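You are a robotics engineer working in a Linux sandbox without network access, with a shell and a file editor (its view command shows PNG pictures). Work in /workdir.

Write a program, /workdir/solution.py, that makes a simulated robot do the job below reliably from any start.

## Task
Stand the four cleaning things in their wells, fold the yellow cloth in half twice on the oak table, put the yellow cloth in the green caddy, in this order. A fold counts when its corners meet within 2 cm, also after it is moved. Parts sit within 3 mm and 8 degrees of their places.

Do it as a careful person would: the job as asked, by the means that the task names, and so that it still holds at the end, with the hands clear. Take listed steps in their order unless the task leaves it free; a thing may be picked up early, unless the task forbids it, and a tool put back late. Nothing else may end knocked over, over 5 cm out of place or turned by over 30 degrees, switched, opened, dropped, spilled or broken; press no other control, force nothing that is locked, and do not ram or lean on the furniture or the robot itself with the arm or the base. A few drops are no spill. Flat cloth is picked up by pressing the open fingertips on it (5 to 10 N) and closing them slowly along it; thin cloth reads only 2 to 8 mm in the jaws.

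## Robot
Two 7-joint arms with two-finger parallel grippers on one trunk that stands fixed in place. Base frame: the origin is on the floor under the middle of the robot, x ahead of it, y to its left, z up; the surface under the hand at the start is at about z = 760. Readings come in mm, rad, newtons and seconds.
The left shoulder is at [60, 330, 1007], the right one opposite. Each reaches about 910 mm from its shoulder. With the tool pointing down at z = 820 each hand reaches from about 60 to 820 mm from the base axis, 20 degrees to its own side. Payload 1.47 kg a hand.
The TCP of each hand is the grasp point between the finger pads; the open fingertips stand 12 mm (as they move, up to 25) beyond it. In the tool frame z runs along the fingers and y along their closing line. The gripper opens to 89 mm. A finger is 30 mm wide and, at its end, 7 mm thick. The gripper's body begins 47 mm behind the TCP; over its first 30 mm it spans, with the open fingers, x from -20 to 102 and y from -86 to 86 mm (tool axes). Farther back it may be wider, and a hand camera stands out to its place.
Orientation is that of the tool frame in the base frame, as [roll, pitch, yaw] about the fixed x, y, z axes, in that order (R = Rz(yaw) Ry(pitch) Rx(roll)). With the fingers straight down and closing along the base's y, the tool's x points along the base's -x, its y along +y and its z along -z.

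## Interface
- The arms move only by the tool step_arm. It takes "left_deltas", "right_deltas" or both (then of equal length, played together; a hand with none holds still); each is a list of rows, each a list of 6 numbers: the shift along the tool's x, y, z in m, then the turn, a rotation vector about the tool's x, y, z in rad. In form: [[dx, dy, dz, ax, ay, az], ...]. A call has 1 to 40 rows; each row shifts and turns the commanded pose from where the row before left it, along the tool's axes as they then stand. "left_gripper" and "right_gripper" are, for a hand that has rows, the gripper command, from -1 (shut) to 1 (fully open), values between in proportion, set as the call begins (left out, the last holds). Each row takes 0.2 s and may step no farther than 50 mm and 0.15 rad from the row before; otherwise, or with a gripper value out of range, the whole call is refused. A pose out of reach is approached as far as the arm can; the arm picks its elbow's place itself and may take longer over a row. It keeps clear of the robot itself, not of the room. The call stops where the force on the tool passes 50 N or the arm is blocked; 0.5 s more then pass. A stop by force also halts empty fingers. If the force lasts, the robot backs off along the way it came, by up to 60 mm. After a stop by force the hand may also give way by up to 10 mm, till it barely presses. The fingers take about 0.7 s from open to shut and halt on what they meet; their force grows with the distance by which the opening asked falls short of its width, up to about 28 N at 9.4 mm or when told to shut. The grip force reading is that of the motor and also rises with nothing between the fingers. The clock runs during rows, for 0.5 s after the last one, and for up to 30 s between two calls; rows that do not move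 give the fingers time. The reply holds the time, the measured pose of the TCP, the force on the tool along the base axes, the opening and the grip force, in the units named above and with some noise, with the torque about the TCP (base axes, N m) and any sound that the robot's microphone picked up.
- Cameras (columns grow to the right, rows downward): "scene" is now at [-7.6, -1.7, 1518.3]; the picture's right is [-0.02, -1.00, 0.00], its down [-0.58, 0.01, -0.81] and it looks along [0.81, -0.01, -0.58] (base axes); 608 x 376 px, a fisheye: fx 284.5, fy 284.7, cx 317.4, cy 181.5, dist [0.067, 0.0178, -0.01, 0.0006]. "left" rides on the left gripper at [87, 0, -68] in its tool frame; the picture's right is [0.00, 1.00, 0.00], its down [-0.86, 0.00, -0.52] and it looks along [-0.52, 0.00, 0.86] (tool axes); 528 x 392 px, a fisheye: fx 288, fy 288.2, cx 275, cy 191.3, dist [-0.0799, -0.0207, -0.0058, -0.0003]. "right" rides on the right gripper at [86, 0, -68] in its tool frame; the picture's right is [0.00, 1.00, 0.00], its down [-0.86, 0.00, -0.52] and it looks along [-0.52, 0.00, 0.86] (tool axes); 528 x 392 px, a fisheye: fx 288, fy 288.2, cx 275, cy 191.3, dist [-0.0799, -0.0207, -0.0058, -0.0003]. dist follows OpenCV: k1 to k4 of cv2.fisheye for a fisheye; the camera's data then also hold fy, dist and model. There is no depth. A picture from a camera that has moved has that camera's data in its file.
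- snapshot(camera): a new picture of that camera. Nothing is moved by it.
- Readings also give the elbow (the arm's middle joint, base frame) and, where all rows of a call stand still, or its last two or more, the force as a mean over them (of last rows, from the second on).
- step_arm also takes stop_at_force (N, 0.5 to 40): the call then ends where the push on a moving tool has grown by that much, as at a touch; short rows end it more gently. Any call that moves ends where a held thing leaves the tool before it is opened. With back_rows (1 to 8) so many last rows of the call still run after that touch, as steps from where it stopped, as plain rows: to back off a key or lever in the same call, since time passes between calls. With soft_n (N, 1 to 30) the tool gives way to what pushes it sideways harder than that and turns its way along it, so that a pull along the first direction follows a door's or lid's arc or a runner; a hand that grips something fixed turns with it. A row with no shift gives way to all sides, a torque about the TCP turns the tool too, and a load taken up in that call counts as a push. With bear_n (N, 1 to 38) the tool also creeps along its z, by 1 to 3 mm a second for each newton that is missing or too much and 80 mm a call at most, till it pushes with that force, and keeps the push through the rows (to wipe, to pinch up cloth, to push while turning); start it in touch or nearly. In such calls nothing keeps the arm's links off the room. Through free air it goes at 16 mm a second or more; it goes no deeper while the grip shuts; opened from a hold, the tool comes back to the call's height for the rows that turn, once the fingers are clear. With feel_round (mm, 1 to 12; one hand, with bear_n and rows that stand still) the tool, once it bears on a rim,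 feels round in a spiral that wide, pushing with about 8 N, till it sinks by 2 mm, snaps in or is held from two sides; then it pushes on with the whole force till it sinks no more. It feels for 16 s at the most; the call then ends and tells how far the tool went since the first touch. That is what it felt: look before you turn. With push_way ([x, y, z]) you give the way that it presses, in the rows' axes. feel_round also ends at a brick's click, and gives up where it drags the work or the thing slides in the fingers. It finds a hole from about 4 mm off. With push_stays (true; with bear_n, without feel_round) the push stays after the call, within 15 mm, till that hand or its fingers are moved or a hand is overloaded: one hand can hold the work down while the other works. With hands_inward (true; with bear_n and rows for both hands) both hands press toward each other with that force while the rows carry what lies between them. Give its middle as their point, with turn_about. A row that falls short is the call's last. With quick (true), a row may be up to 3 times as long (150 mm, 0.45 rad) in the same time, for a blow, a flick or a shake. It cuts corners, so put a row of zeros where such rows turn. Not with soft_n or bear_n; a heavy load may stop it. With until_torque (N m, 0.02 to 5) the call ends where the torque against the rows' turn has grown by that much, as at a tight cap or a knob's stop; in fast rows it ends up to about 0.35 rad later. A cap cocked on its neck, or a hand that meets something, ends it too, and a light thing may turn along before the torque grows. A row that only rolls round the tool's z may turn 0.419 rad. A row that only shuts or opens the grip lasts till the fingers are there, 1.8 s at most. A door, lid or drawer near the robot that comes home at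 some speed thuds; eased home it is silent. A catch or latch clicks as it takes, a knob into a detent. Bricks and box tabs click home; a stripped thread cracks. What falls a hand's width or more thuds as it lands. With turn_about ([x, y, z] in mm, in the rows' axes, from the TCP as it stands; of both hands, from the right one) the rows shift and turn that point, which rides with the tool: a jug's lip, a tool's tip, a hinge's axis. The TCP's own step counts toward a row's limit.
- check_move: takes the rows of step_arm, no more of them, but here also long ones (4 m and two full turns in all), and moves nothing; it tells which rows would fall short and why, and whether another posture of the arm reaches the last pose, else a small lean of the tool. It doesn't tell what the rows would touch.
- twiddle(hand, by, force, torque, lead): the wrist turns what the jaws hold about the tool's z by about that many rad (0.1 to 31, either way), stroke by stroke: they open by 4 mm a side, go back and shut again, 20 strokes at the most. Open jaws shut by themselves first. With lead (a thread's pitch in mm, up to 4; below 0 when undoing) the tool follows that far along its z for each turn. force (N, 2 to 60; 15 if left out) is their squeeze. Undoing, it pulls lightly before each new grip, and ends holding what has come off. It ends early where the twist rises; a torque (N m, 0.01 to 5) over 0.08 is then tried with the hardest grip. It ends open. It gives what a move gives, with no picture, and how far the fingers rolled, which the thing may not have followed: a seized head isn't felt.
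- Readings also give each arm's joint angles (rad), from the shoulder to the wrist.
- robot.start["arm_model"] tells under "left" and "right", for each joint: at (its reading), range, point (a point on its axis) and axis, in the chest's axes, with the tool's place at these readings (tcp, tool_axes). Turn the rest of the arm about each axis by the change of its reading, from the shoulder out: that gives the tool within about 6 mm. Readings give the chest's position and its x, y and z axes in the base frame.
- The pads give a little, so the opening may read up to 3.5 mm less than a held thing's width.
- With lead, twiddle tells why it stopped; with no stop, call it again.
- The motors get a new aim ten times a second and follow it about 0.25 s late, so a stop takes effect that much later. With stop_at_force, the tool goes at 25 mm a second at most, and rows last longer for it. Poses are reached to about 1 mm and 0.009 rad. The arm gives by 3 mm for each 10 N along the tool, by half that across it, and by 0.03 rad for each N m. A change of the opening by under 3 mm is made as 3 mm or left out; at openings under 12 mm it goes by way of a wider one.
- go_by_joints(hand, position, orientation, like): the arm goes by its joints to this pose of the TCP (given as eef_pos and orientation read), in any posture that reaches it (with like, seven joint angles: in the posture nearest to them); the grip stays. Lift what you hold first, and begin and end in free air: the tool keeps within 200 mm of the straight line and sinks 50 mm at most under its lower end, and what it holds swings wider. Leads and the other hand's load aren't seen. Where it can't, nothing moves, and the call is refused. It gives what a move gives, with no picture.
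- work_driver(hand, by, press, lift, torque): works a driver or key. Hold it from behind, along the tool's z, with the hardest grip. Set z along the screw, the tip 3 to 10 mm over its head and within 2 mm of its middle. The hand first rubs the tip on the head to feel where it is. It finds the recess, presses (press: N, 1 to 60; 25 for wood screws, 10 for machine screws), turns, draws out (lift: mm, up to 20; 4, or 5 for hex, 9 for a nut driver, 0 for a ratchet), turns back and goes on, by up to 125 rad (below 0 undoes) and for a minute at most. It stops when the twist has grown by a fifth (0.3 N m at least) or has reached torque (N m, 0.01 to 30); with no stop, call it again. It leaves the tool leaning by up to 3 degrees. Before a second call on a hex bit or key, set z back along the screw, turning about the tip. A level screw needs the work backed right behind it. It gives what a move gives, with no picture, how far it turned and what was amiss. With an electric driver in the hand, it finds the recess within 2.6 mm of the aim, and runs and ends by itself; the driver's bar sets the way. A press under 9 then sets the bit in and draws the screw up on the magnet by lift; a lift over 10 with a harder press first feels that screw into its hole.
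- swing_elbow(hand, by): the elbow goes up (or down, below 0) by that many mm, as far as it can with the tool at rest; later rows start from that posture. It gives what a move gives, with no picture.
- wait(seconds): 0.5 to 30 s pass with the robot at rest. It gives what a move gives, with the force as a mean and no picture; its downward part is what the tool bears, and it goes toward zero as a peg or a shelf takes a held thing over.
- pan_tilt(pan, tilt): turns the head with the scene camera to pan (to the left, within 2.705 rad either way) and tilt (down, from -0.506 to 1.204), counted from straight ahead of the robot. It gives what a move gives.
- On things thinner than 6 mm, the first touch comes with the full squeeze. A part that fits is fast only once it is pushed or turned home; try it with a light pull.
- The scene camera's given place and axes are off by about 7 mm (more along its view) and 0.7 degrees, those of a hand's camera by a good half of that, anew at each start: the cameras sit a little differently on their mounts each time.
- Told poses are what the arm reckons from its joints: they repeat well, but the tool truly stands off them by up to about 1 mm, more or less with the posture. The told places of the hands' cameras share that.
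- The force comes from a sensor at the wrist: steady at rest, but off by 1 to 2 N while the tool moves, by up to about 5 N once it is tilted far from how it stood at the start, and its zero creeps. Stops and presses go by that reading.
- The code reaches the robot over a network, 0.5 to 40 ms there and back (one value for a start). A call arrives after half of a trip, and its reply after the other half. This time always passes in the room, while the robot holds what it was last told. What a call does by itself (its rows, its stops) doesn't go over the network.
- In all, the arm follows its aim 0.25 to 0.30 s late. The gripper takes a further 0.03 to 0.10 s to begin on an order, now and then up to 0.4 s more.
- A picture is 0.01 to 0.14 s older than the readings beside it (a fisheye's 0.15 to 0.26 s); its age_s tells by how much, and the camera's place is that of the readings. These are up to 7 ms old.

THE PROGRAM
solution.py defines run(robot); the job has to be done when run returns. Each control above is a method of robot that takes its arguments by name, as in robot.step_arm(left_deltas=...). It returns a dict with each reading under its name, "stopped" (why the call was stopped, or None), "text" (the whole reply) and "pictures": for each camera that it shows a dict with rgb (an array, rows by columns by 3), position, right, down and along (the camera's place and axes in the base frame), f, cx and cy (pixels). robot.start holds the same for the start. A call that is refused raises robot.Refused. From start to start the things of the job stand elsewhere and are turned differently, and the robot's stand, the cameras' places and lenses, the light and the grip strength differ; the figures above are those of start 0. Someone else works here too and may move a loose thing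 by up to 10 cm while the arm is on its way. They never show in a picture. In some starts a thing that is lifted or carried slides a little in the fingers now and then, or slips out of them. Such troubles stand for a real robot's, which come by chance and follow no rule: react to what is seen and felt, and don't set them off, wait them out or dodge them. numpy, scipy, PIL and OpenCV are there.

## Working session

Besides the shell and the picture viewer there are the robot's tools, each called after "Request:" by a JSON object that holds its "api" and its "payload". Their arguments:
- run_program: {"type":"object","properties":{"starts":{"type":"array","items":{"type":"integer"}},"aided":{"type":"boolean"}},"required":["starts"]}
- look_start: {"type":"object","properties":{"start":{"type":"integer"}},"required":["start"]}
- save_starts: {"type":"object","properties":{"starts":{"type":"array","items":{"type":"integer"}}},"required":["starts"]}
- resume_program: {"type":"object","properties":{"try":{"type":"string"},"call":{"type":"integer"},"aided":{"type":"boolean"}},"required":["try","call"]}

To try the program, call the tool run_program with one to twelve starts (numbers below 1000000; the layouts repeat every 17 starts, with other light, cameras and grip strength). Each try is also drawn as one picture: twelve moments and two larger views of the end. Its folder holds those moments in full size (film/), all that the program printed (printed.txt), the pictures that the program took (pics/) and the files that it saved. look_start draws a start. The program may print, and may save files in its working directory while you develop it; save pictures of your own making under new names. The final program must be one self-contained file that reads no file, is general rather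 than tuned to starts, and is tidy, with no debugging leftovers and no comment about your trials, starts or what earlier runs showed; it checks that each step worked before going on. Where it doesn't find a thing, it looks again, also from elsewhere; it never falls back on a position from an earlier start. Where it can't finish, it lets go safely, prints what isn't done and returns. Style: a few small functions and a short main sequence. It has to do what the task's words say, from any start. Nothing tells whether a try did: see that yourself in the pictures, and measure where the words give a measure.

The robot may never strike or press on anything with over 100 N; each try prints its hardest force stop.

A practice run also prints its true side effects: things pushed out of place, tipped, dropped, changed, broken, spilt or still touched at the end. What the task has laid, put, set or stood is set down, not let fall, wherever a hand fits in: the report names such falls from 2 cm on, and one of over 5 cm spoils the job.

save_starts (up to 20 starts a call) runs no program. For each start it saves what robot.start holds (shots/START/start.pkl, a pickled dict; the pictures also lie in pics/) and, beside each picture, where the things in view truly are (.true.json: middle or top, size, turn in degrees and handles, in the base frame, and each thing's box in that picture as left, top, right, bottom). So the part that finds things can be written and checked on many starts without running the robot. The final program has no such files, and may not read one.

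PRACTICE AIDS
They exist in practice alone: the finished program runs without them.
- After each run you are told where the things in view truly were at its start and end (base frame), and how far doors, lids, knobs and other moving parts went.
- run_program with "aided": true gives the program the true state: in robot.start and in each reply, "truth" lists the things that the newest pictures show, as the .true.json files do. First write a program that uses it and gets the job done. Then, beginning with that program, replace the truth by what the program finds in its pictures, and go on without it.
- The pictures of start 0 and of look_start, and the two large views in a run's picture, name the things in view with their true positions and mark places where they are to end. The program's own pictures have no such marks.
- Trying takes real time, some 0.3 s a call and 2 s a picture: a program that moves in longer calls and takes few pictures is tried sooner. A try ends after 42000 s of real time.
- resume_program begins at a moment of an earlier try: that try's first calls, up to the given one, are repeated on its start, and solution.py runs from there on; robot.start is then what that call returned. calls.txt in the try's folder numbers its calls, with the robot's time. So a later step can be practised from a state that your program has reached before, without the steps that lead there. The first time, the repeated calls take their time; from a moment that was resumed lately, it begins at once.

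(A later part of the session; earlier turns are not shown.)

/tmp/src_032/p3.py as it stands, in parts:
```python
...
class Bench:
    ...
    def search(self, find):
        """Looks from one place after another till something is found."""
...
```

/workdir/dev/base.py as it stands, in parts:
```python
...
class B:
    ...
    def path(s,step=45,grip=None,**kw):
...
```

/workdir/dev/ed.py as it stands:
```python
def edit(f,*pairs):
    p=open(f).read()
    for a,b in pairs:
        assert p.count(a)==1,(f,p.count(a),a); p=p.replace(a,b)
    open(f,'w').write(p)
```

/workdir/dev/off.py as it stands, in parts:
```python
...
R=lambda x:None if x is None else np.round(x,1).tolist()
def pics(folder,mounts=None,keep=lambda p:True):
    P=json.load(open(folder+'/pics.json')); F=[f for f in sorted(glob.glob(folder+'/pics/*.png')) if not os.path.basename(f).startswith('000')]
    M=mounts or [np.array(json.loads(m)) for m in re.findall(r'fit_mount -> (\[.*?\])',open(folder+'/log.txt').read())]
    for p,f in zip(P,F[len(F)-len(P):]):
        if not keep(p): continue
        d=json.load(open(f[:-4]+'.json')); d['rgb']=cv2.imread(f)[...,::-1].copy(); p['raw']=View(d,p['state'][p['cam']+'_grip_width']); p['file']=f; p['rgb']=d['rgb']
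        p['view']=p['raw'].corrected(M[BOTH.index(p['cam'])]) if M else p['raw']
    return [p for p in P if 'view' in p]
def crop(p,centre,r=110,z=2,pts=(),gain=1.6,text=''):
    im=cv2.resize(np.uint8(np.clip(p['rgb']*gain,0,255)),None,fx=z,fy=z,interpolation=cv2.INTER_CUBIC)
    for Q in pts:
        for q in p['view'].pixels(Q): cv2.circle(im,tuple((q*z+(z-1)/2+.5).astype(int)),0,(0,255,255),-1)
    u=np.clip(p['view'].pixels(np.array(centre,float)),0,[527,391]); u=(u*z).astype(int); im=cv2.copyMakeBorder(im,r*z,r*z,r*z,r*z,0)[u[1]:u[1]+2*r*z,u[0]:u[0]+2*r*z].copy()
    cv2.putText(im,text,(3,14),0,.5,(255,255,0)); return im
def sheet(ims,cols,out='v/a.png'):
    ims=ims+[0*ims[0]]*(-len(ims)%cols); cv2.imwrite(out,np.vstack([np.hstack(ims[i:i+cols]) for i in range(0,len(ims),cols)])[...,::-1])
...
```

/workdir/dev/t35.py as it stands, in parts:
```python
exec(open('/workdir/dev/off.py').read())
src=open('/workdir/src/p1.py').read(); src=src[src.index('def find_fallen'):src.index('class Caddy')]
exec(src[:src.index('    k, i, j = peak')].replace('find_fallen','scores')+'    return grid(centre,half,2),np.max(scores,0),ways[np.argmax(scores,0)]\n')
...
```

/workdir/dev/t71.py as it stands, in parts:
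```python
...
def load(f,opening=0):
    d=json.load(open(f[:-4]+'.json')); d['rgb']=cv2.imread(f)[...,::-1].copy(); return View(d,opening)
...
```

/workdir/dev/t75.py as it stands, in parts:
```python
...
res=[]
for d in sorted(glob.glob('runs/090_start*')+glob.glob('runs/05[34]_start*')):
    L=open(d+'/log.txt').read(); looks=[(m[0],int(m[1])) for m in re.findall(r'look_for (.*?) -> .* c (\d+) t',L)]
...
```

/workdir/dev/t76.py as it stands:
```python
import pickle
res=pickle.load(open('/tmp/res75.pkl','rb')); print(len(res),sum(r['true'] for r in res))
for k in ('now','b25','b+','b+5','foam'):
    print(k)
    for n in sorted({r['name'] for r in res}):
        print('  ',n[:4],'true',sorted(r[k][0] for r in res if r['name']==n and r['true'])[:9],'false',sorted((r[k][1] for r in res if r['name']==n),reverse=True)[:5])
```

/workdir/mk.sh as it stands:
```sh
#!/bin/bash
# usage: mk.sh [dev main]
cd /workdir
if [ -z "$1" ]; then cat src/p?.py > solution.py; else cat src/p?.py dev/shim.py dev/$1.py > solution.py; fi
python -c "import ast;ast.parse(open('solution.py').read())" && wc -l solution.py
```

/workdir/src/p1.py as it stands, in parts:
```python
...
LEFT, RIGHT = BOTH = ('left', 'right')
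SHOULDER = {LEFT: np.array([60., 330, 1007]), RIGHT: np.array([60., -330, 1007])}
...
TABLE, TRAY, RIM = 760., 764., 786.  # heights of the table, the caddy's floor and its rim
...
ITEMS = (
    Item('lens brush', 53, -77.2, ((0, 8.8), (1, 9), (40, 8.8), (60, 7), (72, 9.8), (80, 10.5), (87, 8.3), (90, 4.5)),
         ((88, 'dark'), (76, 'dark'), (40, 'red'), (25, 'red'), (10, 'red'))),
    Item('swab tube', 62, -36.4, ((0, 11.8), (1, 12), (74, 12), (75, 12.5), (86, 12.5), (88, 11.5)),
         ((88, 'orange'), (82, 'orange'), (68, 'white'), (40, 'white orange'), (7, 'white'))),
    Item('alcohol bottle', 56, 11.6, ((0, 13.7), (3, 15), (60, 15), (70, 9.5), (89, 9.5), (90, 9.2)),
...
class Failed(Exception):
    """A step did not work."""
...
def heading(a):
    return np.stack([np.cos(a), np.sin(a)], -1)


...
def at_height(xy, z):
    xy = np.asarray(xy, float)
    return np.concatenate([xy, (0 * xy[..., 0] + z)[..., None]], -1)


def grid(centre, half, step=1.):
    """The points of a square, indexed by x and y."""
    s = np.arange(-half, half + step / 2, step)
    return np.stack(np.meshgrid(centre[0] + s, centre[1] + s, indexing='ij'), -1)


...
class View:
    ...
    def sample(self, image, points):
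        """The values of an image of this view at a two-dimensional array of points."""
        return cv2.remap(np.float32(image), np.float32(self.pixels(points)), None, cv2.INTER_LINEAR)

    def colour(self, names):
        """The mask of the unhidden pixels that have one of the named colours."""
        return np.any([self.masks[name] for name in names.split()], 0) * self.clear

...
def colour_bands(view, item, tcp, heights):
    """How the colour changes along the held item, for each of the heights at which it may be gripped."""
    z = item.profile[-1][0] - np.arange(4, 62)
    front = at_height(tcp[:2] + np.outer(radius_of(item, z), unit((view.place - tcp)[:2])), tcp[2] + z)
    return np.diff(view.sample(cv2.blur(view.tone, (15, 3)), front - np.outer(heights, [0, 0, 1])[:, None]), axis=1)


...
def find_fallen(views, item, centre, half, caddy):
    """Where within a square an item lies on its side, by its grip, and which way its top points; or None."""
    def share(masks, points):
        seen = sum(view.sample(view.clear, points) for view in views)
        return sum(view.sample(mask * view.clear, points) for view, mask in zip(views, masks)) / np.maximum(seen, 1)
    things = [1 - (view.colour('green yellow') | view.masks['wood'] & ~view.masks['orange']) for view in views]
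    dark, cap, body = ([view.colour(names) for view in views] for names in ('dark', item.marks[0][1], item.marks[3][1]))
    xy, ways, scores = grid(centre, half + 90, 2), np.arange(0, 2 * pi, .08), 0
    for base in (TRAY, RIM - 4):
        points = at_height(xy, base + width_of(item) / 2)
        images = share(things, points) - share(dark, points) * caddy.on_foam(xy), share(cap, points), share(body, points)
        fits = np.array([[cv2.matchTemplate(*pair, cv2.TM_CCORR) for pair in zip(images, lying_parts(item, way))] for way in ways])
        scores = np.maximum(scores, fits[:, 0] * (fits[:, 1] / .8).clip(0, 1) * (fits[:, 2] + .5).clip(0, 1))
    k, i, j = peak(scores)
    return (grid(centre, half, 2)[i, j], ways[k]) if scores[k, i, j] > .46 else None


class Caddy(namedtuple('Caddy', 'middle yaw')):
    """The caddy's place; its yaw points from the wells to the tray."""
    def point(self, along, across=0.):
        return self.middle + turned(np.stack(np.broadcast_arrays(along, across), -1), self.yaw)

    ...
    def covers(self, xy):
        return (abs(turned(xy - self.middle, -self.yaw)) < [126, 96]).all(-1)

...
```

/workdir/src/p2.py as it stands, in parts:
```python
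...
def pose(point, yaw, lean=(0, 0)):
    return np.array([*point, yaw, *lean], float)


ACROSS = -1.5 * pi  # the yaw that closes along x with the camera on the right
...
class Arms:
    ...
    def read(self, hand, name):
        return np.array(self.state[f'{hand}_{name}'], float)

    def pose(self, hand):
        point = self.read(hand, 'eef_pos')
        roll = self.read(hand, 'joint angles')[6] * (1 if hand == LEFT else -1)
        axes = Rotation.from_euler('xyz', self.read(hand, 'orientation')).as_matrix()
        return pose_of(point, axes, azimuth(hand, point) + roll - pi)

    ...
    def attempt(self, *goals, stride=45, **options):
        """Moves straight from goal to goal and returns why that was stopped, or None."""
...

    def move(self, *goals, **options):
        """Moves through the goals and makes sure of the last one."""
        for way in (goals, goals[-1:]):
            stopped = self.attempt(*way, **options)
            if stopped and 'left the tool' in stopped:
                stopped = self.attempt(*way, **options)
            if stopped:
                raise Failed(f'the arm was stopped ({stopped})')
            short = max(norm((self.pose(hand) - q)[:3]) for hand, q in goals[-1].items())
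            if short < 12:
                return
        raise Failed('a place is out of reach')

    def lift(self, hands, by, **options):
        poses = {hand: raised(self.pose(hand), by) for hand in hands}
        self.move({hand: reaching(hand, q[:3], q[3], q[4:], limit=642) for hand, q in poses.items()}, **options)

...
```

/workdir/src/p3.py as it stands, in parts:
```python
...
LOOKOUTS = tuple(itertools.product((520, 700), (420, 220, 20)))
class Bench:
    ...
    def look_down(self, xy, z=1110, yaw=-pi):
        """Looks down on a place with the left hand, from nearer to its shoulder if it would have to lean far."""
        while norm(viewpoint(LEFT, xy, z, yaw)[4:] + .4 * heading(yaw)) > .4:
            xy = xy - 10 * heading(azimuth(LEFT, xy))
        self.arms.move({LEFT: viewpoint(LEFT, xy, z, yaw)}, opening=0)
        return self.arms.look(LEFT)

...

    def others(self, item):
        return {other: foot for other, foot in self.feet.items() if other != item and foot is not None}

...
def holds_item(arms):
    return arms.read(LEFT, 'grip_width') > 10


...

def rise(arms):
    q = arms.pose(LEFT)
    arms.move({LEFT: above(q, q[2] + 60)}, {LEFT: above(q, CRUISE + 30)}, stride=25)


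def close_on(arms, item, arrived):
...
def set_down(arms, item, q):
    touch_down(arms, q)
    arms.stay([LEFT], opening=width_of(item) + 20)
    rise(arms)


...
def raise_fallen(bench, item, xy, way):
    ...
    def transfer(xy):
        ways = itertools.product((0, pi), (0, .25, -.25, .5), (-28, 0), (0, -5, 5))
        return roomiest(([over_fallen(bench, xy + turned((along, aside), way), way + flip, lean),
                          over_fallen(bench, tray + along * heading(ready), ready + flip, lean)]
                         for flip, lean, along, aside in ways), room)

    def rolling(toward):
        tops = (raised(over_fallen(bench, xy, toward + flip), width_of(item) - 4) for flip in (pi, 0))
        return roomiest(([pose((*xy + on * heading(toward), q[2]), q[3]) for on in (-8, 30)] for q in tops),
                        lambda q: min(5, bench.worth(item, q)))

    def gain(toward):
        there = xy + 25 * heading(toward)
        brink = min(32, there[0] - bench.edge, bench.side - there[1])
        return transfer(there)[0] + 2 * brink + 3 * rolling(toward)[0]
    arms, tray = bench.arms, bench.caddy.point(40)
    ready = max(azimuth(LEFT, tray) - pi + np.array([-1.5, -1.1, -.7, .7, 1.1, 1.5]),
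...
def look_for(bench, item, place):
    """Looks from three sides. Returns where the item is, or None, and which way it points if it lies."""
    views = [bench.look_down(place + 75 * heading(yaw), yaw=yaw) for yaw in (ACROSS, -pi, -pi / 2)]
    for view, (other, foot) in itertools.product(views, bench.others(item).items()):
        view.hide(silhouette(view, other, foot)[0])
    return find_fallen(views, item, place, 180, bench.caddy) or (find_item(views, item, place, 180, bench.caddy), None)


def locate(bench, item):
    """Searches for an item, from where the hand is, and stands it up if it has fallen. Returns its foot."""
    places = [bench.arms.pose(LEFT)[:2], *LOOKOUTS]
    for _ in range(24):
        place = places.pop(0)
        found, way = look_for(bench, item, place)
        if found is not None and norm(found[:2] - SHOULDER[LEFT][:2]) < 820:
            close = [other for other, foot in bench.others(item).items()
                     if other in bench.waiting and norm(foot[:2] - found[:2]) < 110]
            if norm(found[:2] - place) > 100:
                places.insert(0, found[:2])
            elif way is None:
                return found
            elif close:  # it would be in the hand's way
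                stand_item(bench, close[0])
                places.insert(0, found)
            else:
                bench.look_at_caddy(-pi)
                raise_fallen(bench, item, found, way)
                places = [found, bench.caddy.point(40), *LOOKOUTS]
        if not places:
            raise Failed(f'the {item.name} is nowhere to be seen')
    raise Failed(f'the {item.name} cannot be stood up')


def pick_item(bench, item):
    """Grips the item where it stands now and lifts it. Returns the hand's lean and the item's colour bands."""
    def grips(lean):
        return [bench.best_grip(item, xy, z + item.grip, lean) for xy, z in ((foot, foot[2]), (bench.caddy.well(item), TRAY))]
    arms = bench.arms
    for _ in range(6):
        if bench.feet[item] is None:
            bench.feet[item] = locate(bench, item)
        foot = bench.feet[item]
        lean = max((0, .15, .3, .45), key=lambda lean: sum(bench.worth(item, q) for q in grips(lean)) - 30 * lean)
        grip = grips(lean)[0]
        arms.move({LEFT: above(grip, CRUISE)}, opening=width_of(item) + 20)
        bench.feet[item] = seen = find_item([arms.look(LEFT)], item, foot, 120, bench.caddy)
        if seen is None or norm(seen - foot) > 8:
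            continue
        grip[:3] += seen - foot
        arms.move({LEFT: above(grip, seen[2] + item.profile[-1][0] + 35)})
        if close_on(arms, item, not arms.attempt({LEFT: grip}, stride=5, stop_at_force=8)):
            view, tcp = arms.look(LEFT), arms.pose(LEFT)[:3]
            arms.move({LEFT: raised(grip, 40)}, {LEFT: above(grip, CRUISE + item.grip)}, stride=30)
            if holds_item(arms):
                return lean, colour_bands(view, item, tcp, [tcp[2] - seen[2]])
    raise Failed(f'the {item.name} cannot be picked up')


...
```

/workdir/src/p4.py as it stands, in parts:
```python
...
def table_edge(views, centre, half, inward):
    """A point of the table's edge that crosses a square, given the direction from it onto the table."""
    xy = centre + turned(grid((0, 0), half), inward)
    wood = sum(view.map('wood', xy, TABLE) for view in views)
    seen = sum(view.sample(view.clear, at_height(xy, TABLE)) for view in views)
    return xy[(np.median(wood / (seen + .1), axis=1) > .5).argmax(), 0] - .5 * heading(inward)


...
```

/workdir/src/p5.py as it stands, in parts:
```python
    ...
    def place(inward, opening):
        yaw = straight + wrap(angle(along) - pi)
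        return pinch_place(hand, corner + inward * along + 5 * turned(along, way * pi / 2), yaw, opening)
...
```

View /workdir/v/a.png

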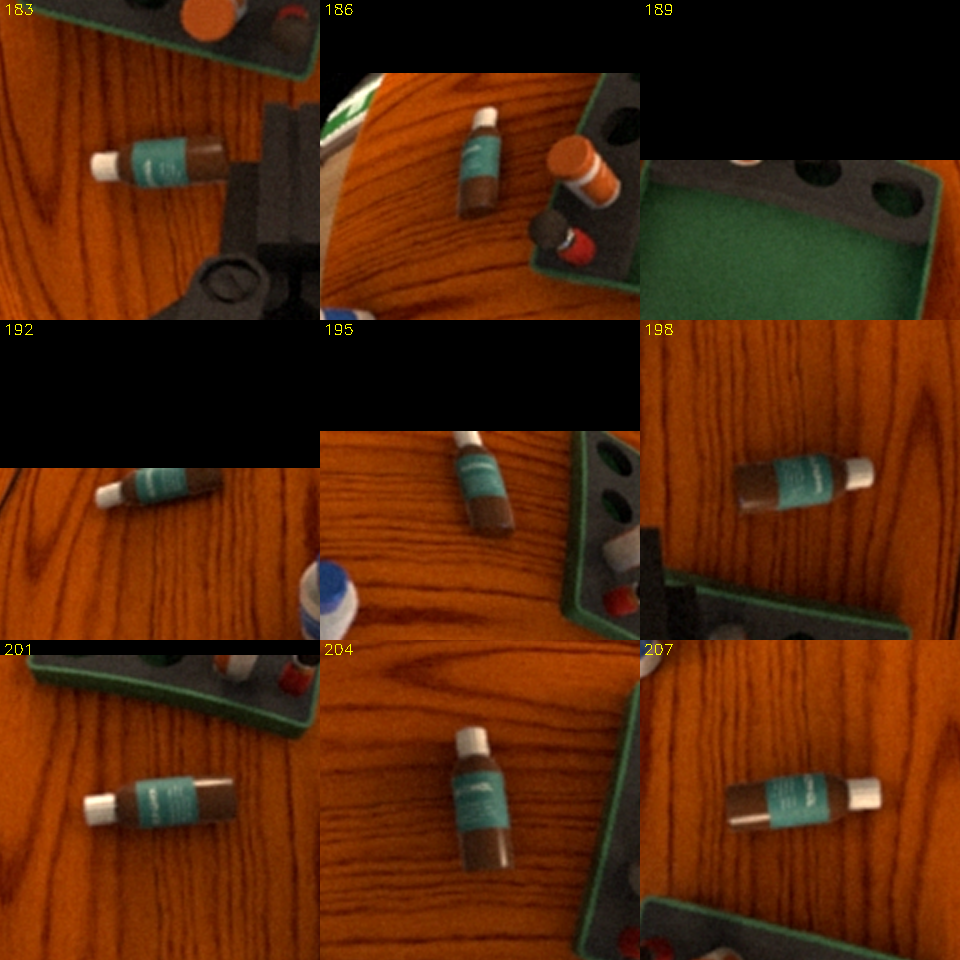

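```bash
cd /workdir && cat > dev/t79.py <<'E'
exec(open('/workdir/dev/off.py').read())
d=sys.argv[1]; a,b=int(sys.argv[2]),int(sys.argv[3]); item=[i for i in ITEMS if sys.argv[4] in i.name][0]
Q=pics(d,keep=lambda p:a<=p['call']<=b and 'look_for' in p['where']); ims=[]
for p in Q:
    v=p['view']; c=p['truth'][item.name]['centre']; ims.append(crop(p,c,70,2))
    th=1 - (v.colour('green yellow') | v.masks['wood'] & ~v.masks['orange'])
    for m in (th,v.colour(item.marks[0][1]),v.colour(item.marks[3][1])):
        q=dict(p); q['rgb']=np.dstack([m*150.]*3); ims.append(crop(q,c,70,2))
    r,g,b_=cv2.split(cv2.GaussianBlur(v.rgb,(0,0),.8)+2); w=v.masks['wood']; print('wood g/r',np.percentile((g/r)[w],[5,50,95]).round(2),'b/g',np.percentile((b_/g)[w],[5,50,95]).round(2),'r',np.median(r[w]))
sheet(ims,4)
E
python3 dev/t79.py runs/091_start9 200 207 alco
```

```text
wood g/r [0.32 0.39 0.44] b/g [0.06 0.09 0.23] r 87.691734
wood g/r [0.31 0.39 0.44] b/g [0.06 0.1  0.24] r 84.58133
wood g/r [0.31 0.39 0.44] b/g [0.06 0.1  0.27] r 92.99524
```

View /workdir/v/a.png

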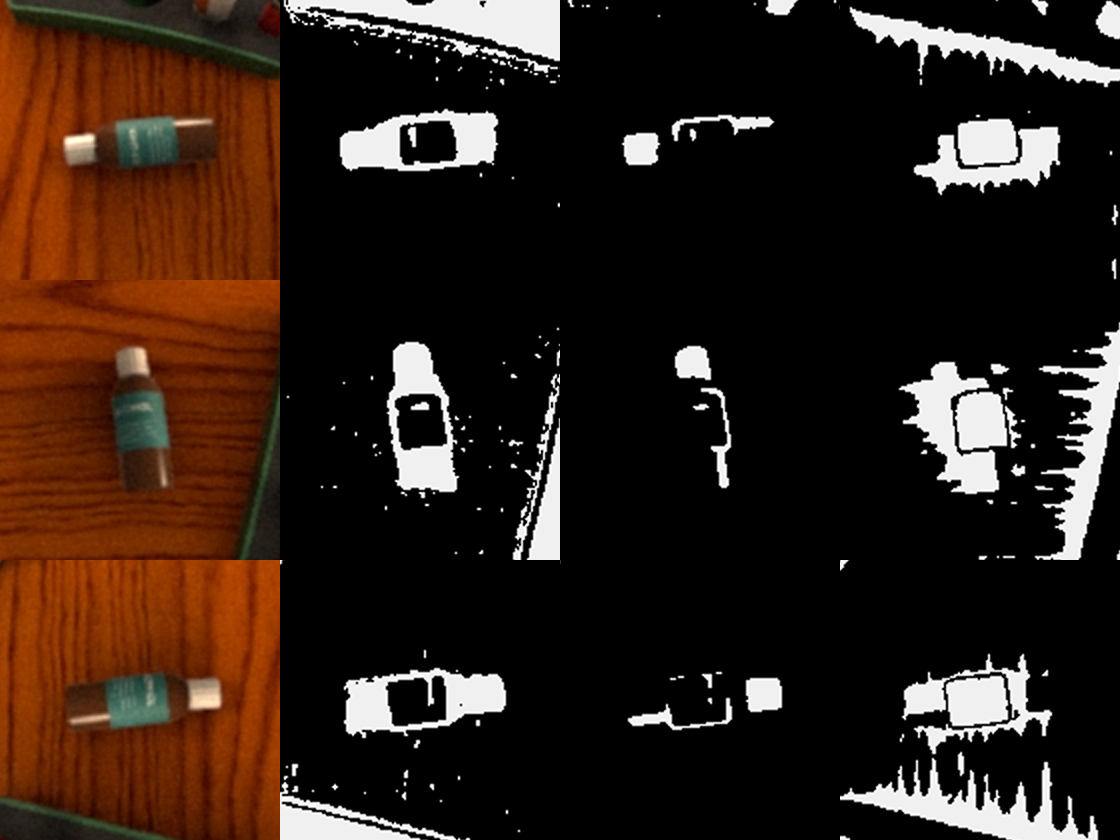

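```bash
cd /workdir && cat > dev/t80.py <<'E'
exec(open('/workdir/dev/off.py').read())
out=[]
for d in sorted(glob.glob('runs/09[01]_start*')+glob.glob('runs/078_start*')+glob.glob('runs/066_start*')+glob.glob('runs/05[2-7]_start*')):
    try: P=pics(d,keep=lambda p:p['where'][-1:]==['look_down'] and ('in_well' in p['where'] or 'look_for' in p['where']))[:9]
    except Exception as e: continue
    tray=[];lab=[]
    for p in P:
        v=p['view']; r,g,b=cv2.split(cv2.GaussianBlur(v.rgb,(0,0),.8)+2); T=p['truth']
        cd=Caddy(np.array(T['green caddy']['centre'][:2]),np.radians(T['green caddy']['yaw']))
        pts=at_height(grid(cd.point(30),55,3),TRAY); ok=(v.sample(v.clear,pts)>.9)&(v.sample(g/r,pts)>1.2)
        tray+=list(v.sample(b/g,pts)[ok])
        t=T['alcohol bottle']; pts=at_height(grid(t['centre'],20,1),t['centre'][2]-(0 if t['tilt']<45 else -8))
        if not cd.covers(np.array(t['centre'][:2])):
            ok=(v.sample(v.clear,pts)>.9)&(v.sample(g/r,pts)>1.2); lab+=list(v.sample(b/g,pts)[ok])
    if len(tray)>100: out.append((round(float(np.median(tray)),2),round(float(np.percentile(tray,97)),2),R(np.percentile(lab,[10,50])*100) if len(lab)>50 else None,d[5:]))
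out.sort(key=lambda o:o[0]); print(len(out))
for o in out[:10]+out[-10:]: print(o)
print(sorted(o[2][1] for o in out if o[2])[:8])
E
python3 dev/t80.py
```

```text
91
(0.6, 0.66, [81.6, 88.7], '054_start9')
(0.61, 0.68, [79.0, 87.7], '053_start9')
(0.61, 0.64, [82.5, 85.6], '091_start9')
(0.62, 0.65, [82.3, 88.7], '052_start9')
(0.64, 0.68, [85.9, 95.1], '054_start16')
(0.64, 0.68, [89.2, 95.7], '054_start6')
(0.64, 0.68, [86.4, 95.8], '090_start16')
(0.64, 0.68, [90.9, 96.0], '091_start6')
(0.65, 0.67, [89.8, 96.0], '055_start109')
(0.65, 0.67, None, '078_start172')
(0.72, 0.75, [94.6, 98.4], '091_start0')
(0.72, 0.75, [97.2, 103.8], '091_start14')
(0.72, 0.74, [95.0, 101.6], '091_start3')
(0.73, 0.76, [94.5, 102.0], '052_start0')
(0.73, 0.88, [94.3, 103.0], '053_start14')
(0.73, 0.76, None, '055_start118')
(0.73, 0.77, [100.4, 111.1], '078_start174')
(0.73, 0.9, [97.4, 103.2], '090_start14')
(0.74, 0.76, [101.3, 107.8], '066_start153')
(0.83, 0.87, None, '057_start132')
[85.6, 87.7, 88.7, 88.7, 89.4, 90.1, 91.2, 91.5]
```

Request:
{"api": "save_starts", "payload": {"starts": [1000,1001,1002,1003,1004,1005,1006,1007,1008,1009,1010,1011,1012,1013,1014,1015,1016,1017,1018,1019]}}

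```text
shots/1000: start.pkl, pics/000_scene.true.json, pics/000_right.true.json, pics/000_left.true.json
shots/1001: start.pkl, pics/000_scene.true.json, pics/000_right.true.json, pics/000_left.true.json
shots/1002: start.pkl, pics/000_scene.true.json, pics/000_right.true.json, pics/000_left.true.json
shots/1003: start.pkl, pics/000_scene.true.json, pics/000_right.true.json, pics/000_left.true.json
shots/1004: start.pkl, pics/000_scene.true.json, pics/000_right.true.json, pics/000_left.true.json
shots/1005: start.pkl, pics/000_scene.true.json, pics/000_right.true.json, pics/000_left.true.json
shots/1006: start.pkl, pics/000_scene.true.json, pics/000_right.true.json, pics/000_left.true.json
shots/1007: start.pkl, pics/000_scene.true.json, pics/000_right.true.json, pics/000_left.true.json
shots/1008: start.pkl, pics/000_scene.true.json, pics/000_right.true.json, pics/000_left.true.json
shots/1009: start.pkl, pics/000_scene.true.json, pics/000_right.true.json, pics/000_left.true.json
shots/1010: start.pkl, pics/000_scene.true.json, pics/000_right.true.json, pics/000_left.true.json
shots/1011: start.pkl, pics/000_scene.true.json, pics/000_right.true.json, pics/000_left.true.json
shots/1012: start.pkl, pics/000_scene.true.json, pics/000_right.true.json, pics/000_left.true.json
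shots/1013: start.pkl, pics/000_scene.true.json, pics/000_right.true.json, pics/000_left.true.json
shots/1014: start.pkl, pics/000_scene.true.json, pics/000_right.true.json, pics/000_left.true.json
shots/1015: start.pkl, pics/000_scene.true.json, pics/000_right.true.json, pics/000_left.true.json
shots/1016: start.pkl, pics/000_scene.true.json, pics/000_right.true.json, pics/000_left.true.json
shots/1017: start.pkl, pics/000_scene.true.json, pics/000_right.true.json, pics/000_left.true.json
shots/1018: start.pkl, pics/000_scene.true.json, pics/000_right.true.json, pics/000_left.true.json
shots/1019: start.pkl, pics/000_scene.true.json, pics/000_right.true.json, pics/000_left.true.json
```

```bash
cd /workdir && ls shots | wc -l; ls shots/1000 shots/1000/pics; cat shots/1000/pics/*left.true.json | head -c 900; df -h . | tail -1
```

```text
37
shots/1000:
pics
start.pkl

shots/1000/pics:
000_left.json
000_left.png
000_left.true.json
000_right.json
000_right.png
000_right.true.json
000_scene.json
000_scene.png
000_scene.true.json
{"time_s": 0.0, "things": [{"name": "green caddy", "centre": [554.0, 6.0, 773.0], "size": [252.0, 192.0, 26.0], "yaw": 180.0, "tilt": 0, "foot_top_z": [760.0, 786.0], "box": [87, 114, 230, 274]}, {"name": "screen spray", "centre": [444.0, 238.0, 818.0], "size": [36.0, 36.0, 116.0], "yaw": 29.0, "tilt": 0, "foot_top_z": [760.0, 876.0], "box": [310, 111, 356, 176]}, {"name": "alcohol bottle", "centre": [561.0, 195.0, 805.0], "size": [30.0, 30.0, 90.0], "yaw": -46.0, "tilt": 0, "foot_top_z": [760.0, 850.0], "box": [278, 196, 303, 253]}, {"name": "swab tube", "centre": [701.0, 206.0, 804.0], "size": [25.0, 25.0, 88.0], "yaw": 26.0, "tilt": 0, "foot_top_z": [760.0, 848.0], "box": [286, 268, 305, 317]}, {"name": "lens brush", "centre": [645.0, 172.0, 805.0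], "size": [21.0, 21.0, 90.0], "yaw": -75.0, "tilt": 0, "foot_top_z": [760.0, 850.0], "box": [265, 245, 279, 294]}, {"name": "yellow cloth",/dev/vda        252G  5.0G   77G   7% /
```

```bash
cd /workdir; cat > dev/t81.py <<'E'
exec(open('/workdir/dev/off.py').read())
S={}
for f in sorted(glob.glob('runs/*_start*/pics/000_left.png')+glob.glob('shots/*/pics/000_left.png')):
    n=int(re.search(r'(\d+)/pics',f)[1]); S[n]=f
rows=[]
for n,f in S.items():
    row=[n]
    for cam in ('left','right'):
        rgb=np.float32(cv2.imread(f.replace('left',cam))[:250,:,::-1]); r,g,b=cv2.split(cv2.GaussianBlur(rgb,(0,0),.8)+2); G,B=g/r,b/g
        wood=(G<.58)&(B<.36); gr=(G>1.4)&(B<1.1)&(g>25); ye=(G>.64)&(G<1.1)&(B<.4)&(r>60)
        m=lambda x,k:round(float(np.median(x[k])),2) if k.sum()>800 else np.nan
        row+=[m(G,wood),m(r,wood),m(G,gr),m(B,gr),m(G,ye),m(B,ye)]
    rows.append(row)
A=np.array(rows); print(len(A))
for k,name in enumerate([c+x for c in 'LR' for x in(' woodG',' woodR',' trayG',' trayB',' clothG',' clothB')]):
    v=A[:,k+1]; ok=np.isfinite(v); o=np.argsort(v[ok])
    if ok.sum()>5: print(name,ok.sum(),'mean',v[ok].mean().round(2),'sd',v[ok].std().round(3),'low',[(int(a),float(b)) for a,b in A[ok][o[:3]][:,[0,k+1]]],'high',[(int(a),float(b)) for a,b in A[ok][o[-5:]][:,[0,k+1]]])
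E
python3 dev/t81.py
```

```text
112
L woodG 112 mean 0.43 sd 0.022 low [(145, 0.39), (183, 0.39), (164, 0.4)] high [(182, 0.47), (1002, 0.47), (8, 0.48), (1005, 0.48), (132, 0.49)]
L woodR 112 mean 93.01 sd 15.149 low [(8, 64.4), (22, 66.56), (164, 66.78)] high [(193, 125.67), (182, 127.01), (12, 131.76), (121, 142.72), (176, 151.19)]
L trayG 94 mean 1.7 sd 0.104 low [(1004, 1.48), (186, 1.49), (198, 1.5)] high [(1001, 1.89), (14, 1.9), (112, 1.92), (1013, 1.99), (132, 2.03)]
L trayB 94 mean 0.68 sd 0.032 low [(183, 0.6), (14, 0.61), (172, 0.61)] high [(179, 0.73), (153, 0.73), (165, 0.73), (1005, 0.75), (132, 0.8)]
L clothG 31 mean 0.76 sd 0.033 low [(43, 0.7), (16, 0.72), (196, 0.72)] high [(1014, 0.8), (1000, 0.81), (1001, 0.82), (176, 0.83), (1013, 0.83)]
L clothB 31 mean 0.28 sd 0.029 low [(151, 0.23), (185, 0.23), (180, 0.24)] high [(39, 0.31), (193, 0.31), (1009, 0.32), (16, 0.32), (176, 0.34)]
R woodG 112 mean 0.43 sd 0.02 low [(157, 0.37), (39, 0.39), (9, 0.4)] high [(148, 0.47), (1005, 0.47), (179, 0.47), (1014, 0.47), (193, 0.5)]
R woodR 112 mean 105.16 sd 12.978 low [(174, 69.98), (190, 81.87), (187, 83.16)] high [(143, 131.31), (16, 132.1), (118, 135.59), (115, 136.23), (188, 143.52)]
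R trayG 112 mean 1.83 sd 0.081 low [(157, 1.55), (172, 1.68), (7, 1.69)] high [(174, 1.95), (148, 1.98), (1002, 2.03), (156, 2.08), (193, 2.1)]
R trayB 112 mean 0.66 sd 0.031 low [(9, 0.59), (157, 0.59), (150, 0.6)] high [(156, 0.72), (1015, 0.72), (115, 0.73), (153, 0.73), (132, 0.74)]
R clothG 106 mean 0.8 sd 0.03 low [(157, 0.7), (172, 0.73), (39, 0.74)] high [(107, 0.85), (1014, 0.85), (1002, 0.86), (156, 0.87), (193, 0.9)]
R clothB 106 mean 0.32 sd 0.018 low [(9, 0.28), (3, 0.28), (173, 0.29)] high [(1003, 0.35), (153, 0.36), (132, 0.36), (179, 0.36), (1010, 0.36)]
```

```bash
cd /workdir && python3 - <<'E'
import sys; sys.path.insert(0,'dev')
from ed import edit
edit('src/p1.py',
('''    things = [1 - (view.colour('green yellow') | view.masks['wood'] & ~view.masks['orange']) for view in views]
''','''    things = [~(m['yellow'] | m['green'] & ~m['teal'] | m['wood'] & ~m['orange']) for m in (view.masks for view in views)]
'''))
s=open('src/p2.py').read()
a=s.index('    def move('); b=s.index('    def lift(')
s=s[:a]+'''    def move(self, *goals, **options):
        """Moves through the goals, even if a held thing slips out on the way, and makes sure of the last one."""
        def apart(a, b):
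            return max(norm((a[hand] - b[hand])[:3]) for hand in b)
        for _ in range(4):
            stopped = self.attempt(*goals, **options)
            if stopped and 'left the tool' not in stopped:
                raise Failed(f'the arm was stopped ({stopped})')
            now = {hand: self.pose(hand) for hand in BOTH}
            if not stopped and apart(now, goals[-1]) < 12:
                return
            while goals[1:] and (not stopped or apart(now, goals[1]) < apart(*goals[:2])):
                goals = goals[1:]
        raise Failed('a place is out of reach')

'''+s[b:]
open('src/p2.py','w').write(s)
edit('src/p3.py',
('''    rise(arms)
    set_down(arms, item, end)
    return True
''','''    rise(arms)
    if holds_item(arms):
        set_down(arms, item, end)
    return True
'''),
('''    views = [bench.look_down(place + 75 * heading(yaw), yaw=yaw) for yaw in (ACROSS, -pi, -pi / 2)]
''','''    over = np.array([max(place[0], 500), place[1]])  # keeps the arm clear of the trunk
    views = [bench.look_down(over + 75 * heading(yaw), yaw=yaw) for yaw in (ACROSS, -pi, -pi / 2)]
'''),
('''        if found is not None and norm(found[:2] - SHOULDER[LEFT][:2]) < 820:
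''','''        if found is not None and bench.brink(found) > -10 and norm(found[:2] - SHOULDER[LEFT][:2]) < 820:
'''),
('''        brink = min(32, there[0] - bench.edge, bench.side - there[1])
        return transfer(there)[0] + 2 * brink + 3 * rolling(toward)[0]
''','''        return transfer(there)[0] + 2 * min(32, bench.brink(there)) + 3 * rolling(toward)[0]
'''),
('''    def others(self, item):
''','''    def brink(self, xy):
        """How far a place is from falling off the table."""
        return min(xy[0] - self.edge, self.side - xy[1])

    def others(self, item):
'''),
('''places = [found, bench.caddy.point(40), *LOOKOUTS]''','''places = [bench.arms.pose(LEFT)[:2], found, *LOOKOUTS]'''),
('''                return lean, colour_bands(view, item, tcp, [tcp[2] - seen[2]])
''','''                return lean, colour_bands(view, item, tcp, [tcp[2] - seen[2]])
        bench.feet[item] = None
'''))
E
sed -i "s/things = \[1 - (view.colour('green yellow') | view.masks\['wood'\] & ~view.masks\['orange'\]) for view in views\]/things = [~(m['yellow'] | m['green'] \& ~m['teal'] | m['wood'] \& ~m['orange']) for m in (view.masks for view in views)]/; s#runs/090_start\*#runs/09[01]_start*#" dev/t75.py; grep -n "things =" dev/t75.py | cut -c1-80; sed -n '/^def table_edge/,/^def /p' src/p4.py; grep -h "^fit_mount" runs/091_start1/log.txt | head -1; time python3 dev/t75.py; python3 dev/t76.py | sed -n '1p;17,21p'
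```

```text
7:    things = [~(m['yellow'] | m['green'] & ~m['teal'] | m['wood'] & ~m['orange
def table_edge(views, centre, half, inward):
    """A point of the table's edge that crosses a square, given the direction from it onto the table."""
    xy = centre + turned(grid((0, 0), half), inward)
    wood = sum(view.map('wood', xy, TABLE) for view in views)
    seen = sum(view.sample(view.clear, at_height(xy, TABLE)) for view in views)
    return xy[(np.median(wood / (seen + .1), axis=1) > .5).argmax(), 0] - .5 * heading(inward)


def bare_strips(views, edge):
fit_mount -> [2.61, 0.37, 6.31, -1.05, -1.2, 3.61] c 21 t 23.8
361 129
b+5
   alco true [0.48, 0.51, 0.51, 0.53, 0.53, 0.59, 0.59, 0.59, 0.6] false [0.36, 0.36, 0.33, 0.3, 0.28]
   lens true [0.06, 0.68, 0.77, 0.78, 0.78, 0.78, 0.79, 0.79, 0.8] false [0.34, 0.32, 0.32, 0.32, 0.31]
   scre true [0.56, 0.57, 0.61, 0.63, 0.64, 0.67, 0.68, 0.69, 0.72] false [0.45, 0.43, 0.4, 0.39, 0.39]
   swab true [0.52, 0.64, 0.68, 0.69, 0.7, 0.7, 0.7, 0.72, 0.72] false [0.39, 0.38, 0.37, 0.37, 0.36]
real	5m6.814s
user	4m55.578s
sys	0m9.796s
```

```bash
cd /workdir && cat > dev/t82.py <<'E'
exec(open('/workdir/dev/off.py').read())
for d in sorted(glob.glob('runs/091_start*')+glob.glob('runs/090_start[578]')+glob.glob('runs/090_start1[02]')):
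    V=[p['view'] for p in pics(d,keep=lambda p:'survey' in p['where'])]
    e=table_edge(V,(450,-230),220,0)[0]; s=table_edge(V,(e+160,450),220,-pi/2)[1]
    P=json.load(open(d+'/pics.json'))[7]['truth']; print(d[5:],e,s,'item max y',max(P[i.name]['centre'][1] for i in ITEMS),'min x',min(P[i.name]['centre'][0] for i in ITEMS))
E
python3 dev/t82.py; ./mk.sh x9
```

```text
090_start10 433.5 479.5 item max y 434.0 min x 567.0
090_start12 432.5 424.5 item max y 352.0 min x 536.0
090_start5 383.5 526.5 item max y 472.0 min x 482.0
090_start7 435.5 426.5 item max y 318.0 min x 568.0
090_start8 482.5 523.5 item max y 500.0 min x 537.0
091_start0 434.5 523.5 item max y 478.0 min x 601.0
091_start1 434.5 523.5 item max y 478.0 min x 471.0
091_start11 434.5 475.5 item max y 446.0 min x 506.0
091_start13 385.5 377.5 item max y 278.0 min x 439.0
091_start14 385.5 327.5 item max y 238.0 min x 444.0
091_start15 434.5 426.5 item max y 341.0 min x 567.0
091_start16 433.5 476.5 item max y 419.0 min x 572.0
091_start2 434.5 377.5 item max y 333.0 min x 539.0
091_start3 384.5 476.5 item max y 384.0 min x 456.0
091_start4 334.5 476.5 item max y 388.0 min x 397.0
091_start6 385.5 426.5 item max y 386.0 min x 402.0
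091_start9 433.5 478.5 item max y 409.0 min x 493.0
1490 solution.py
```

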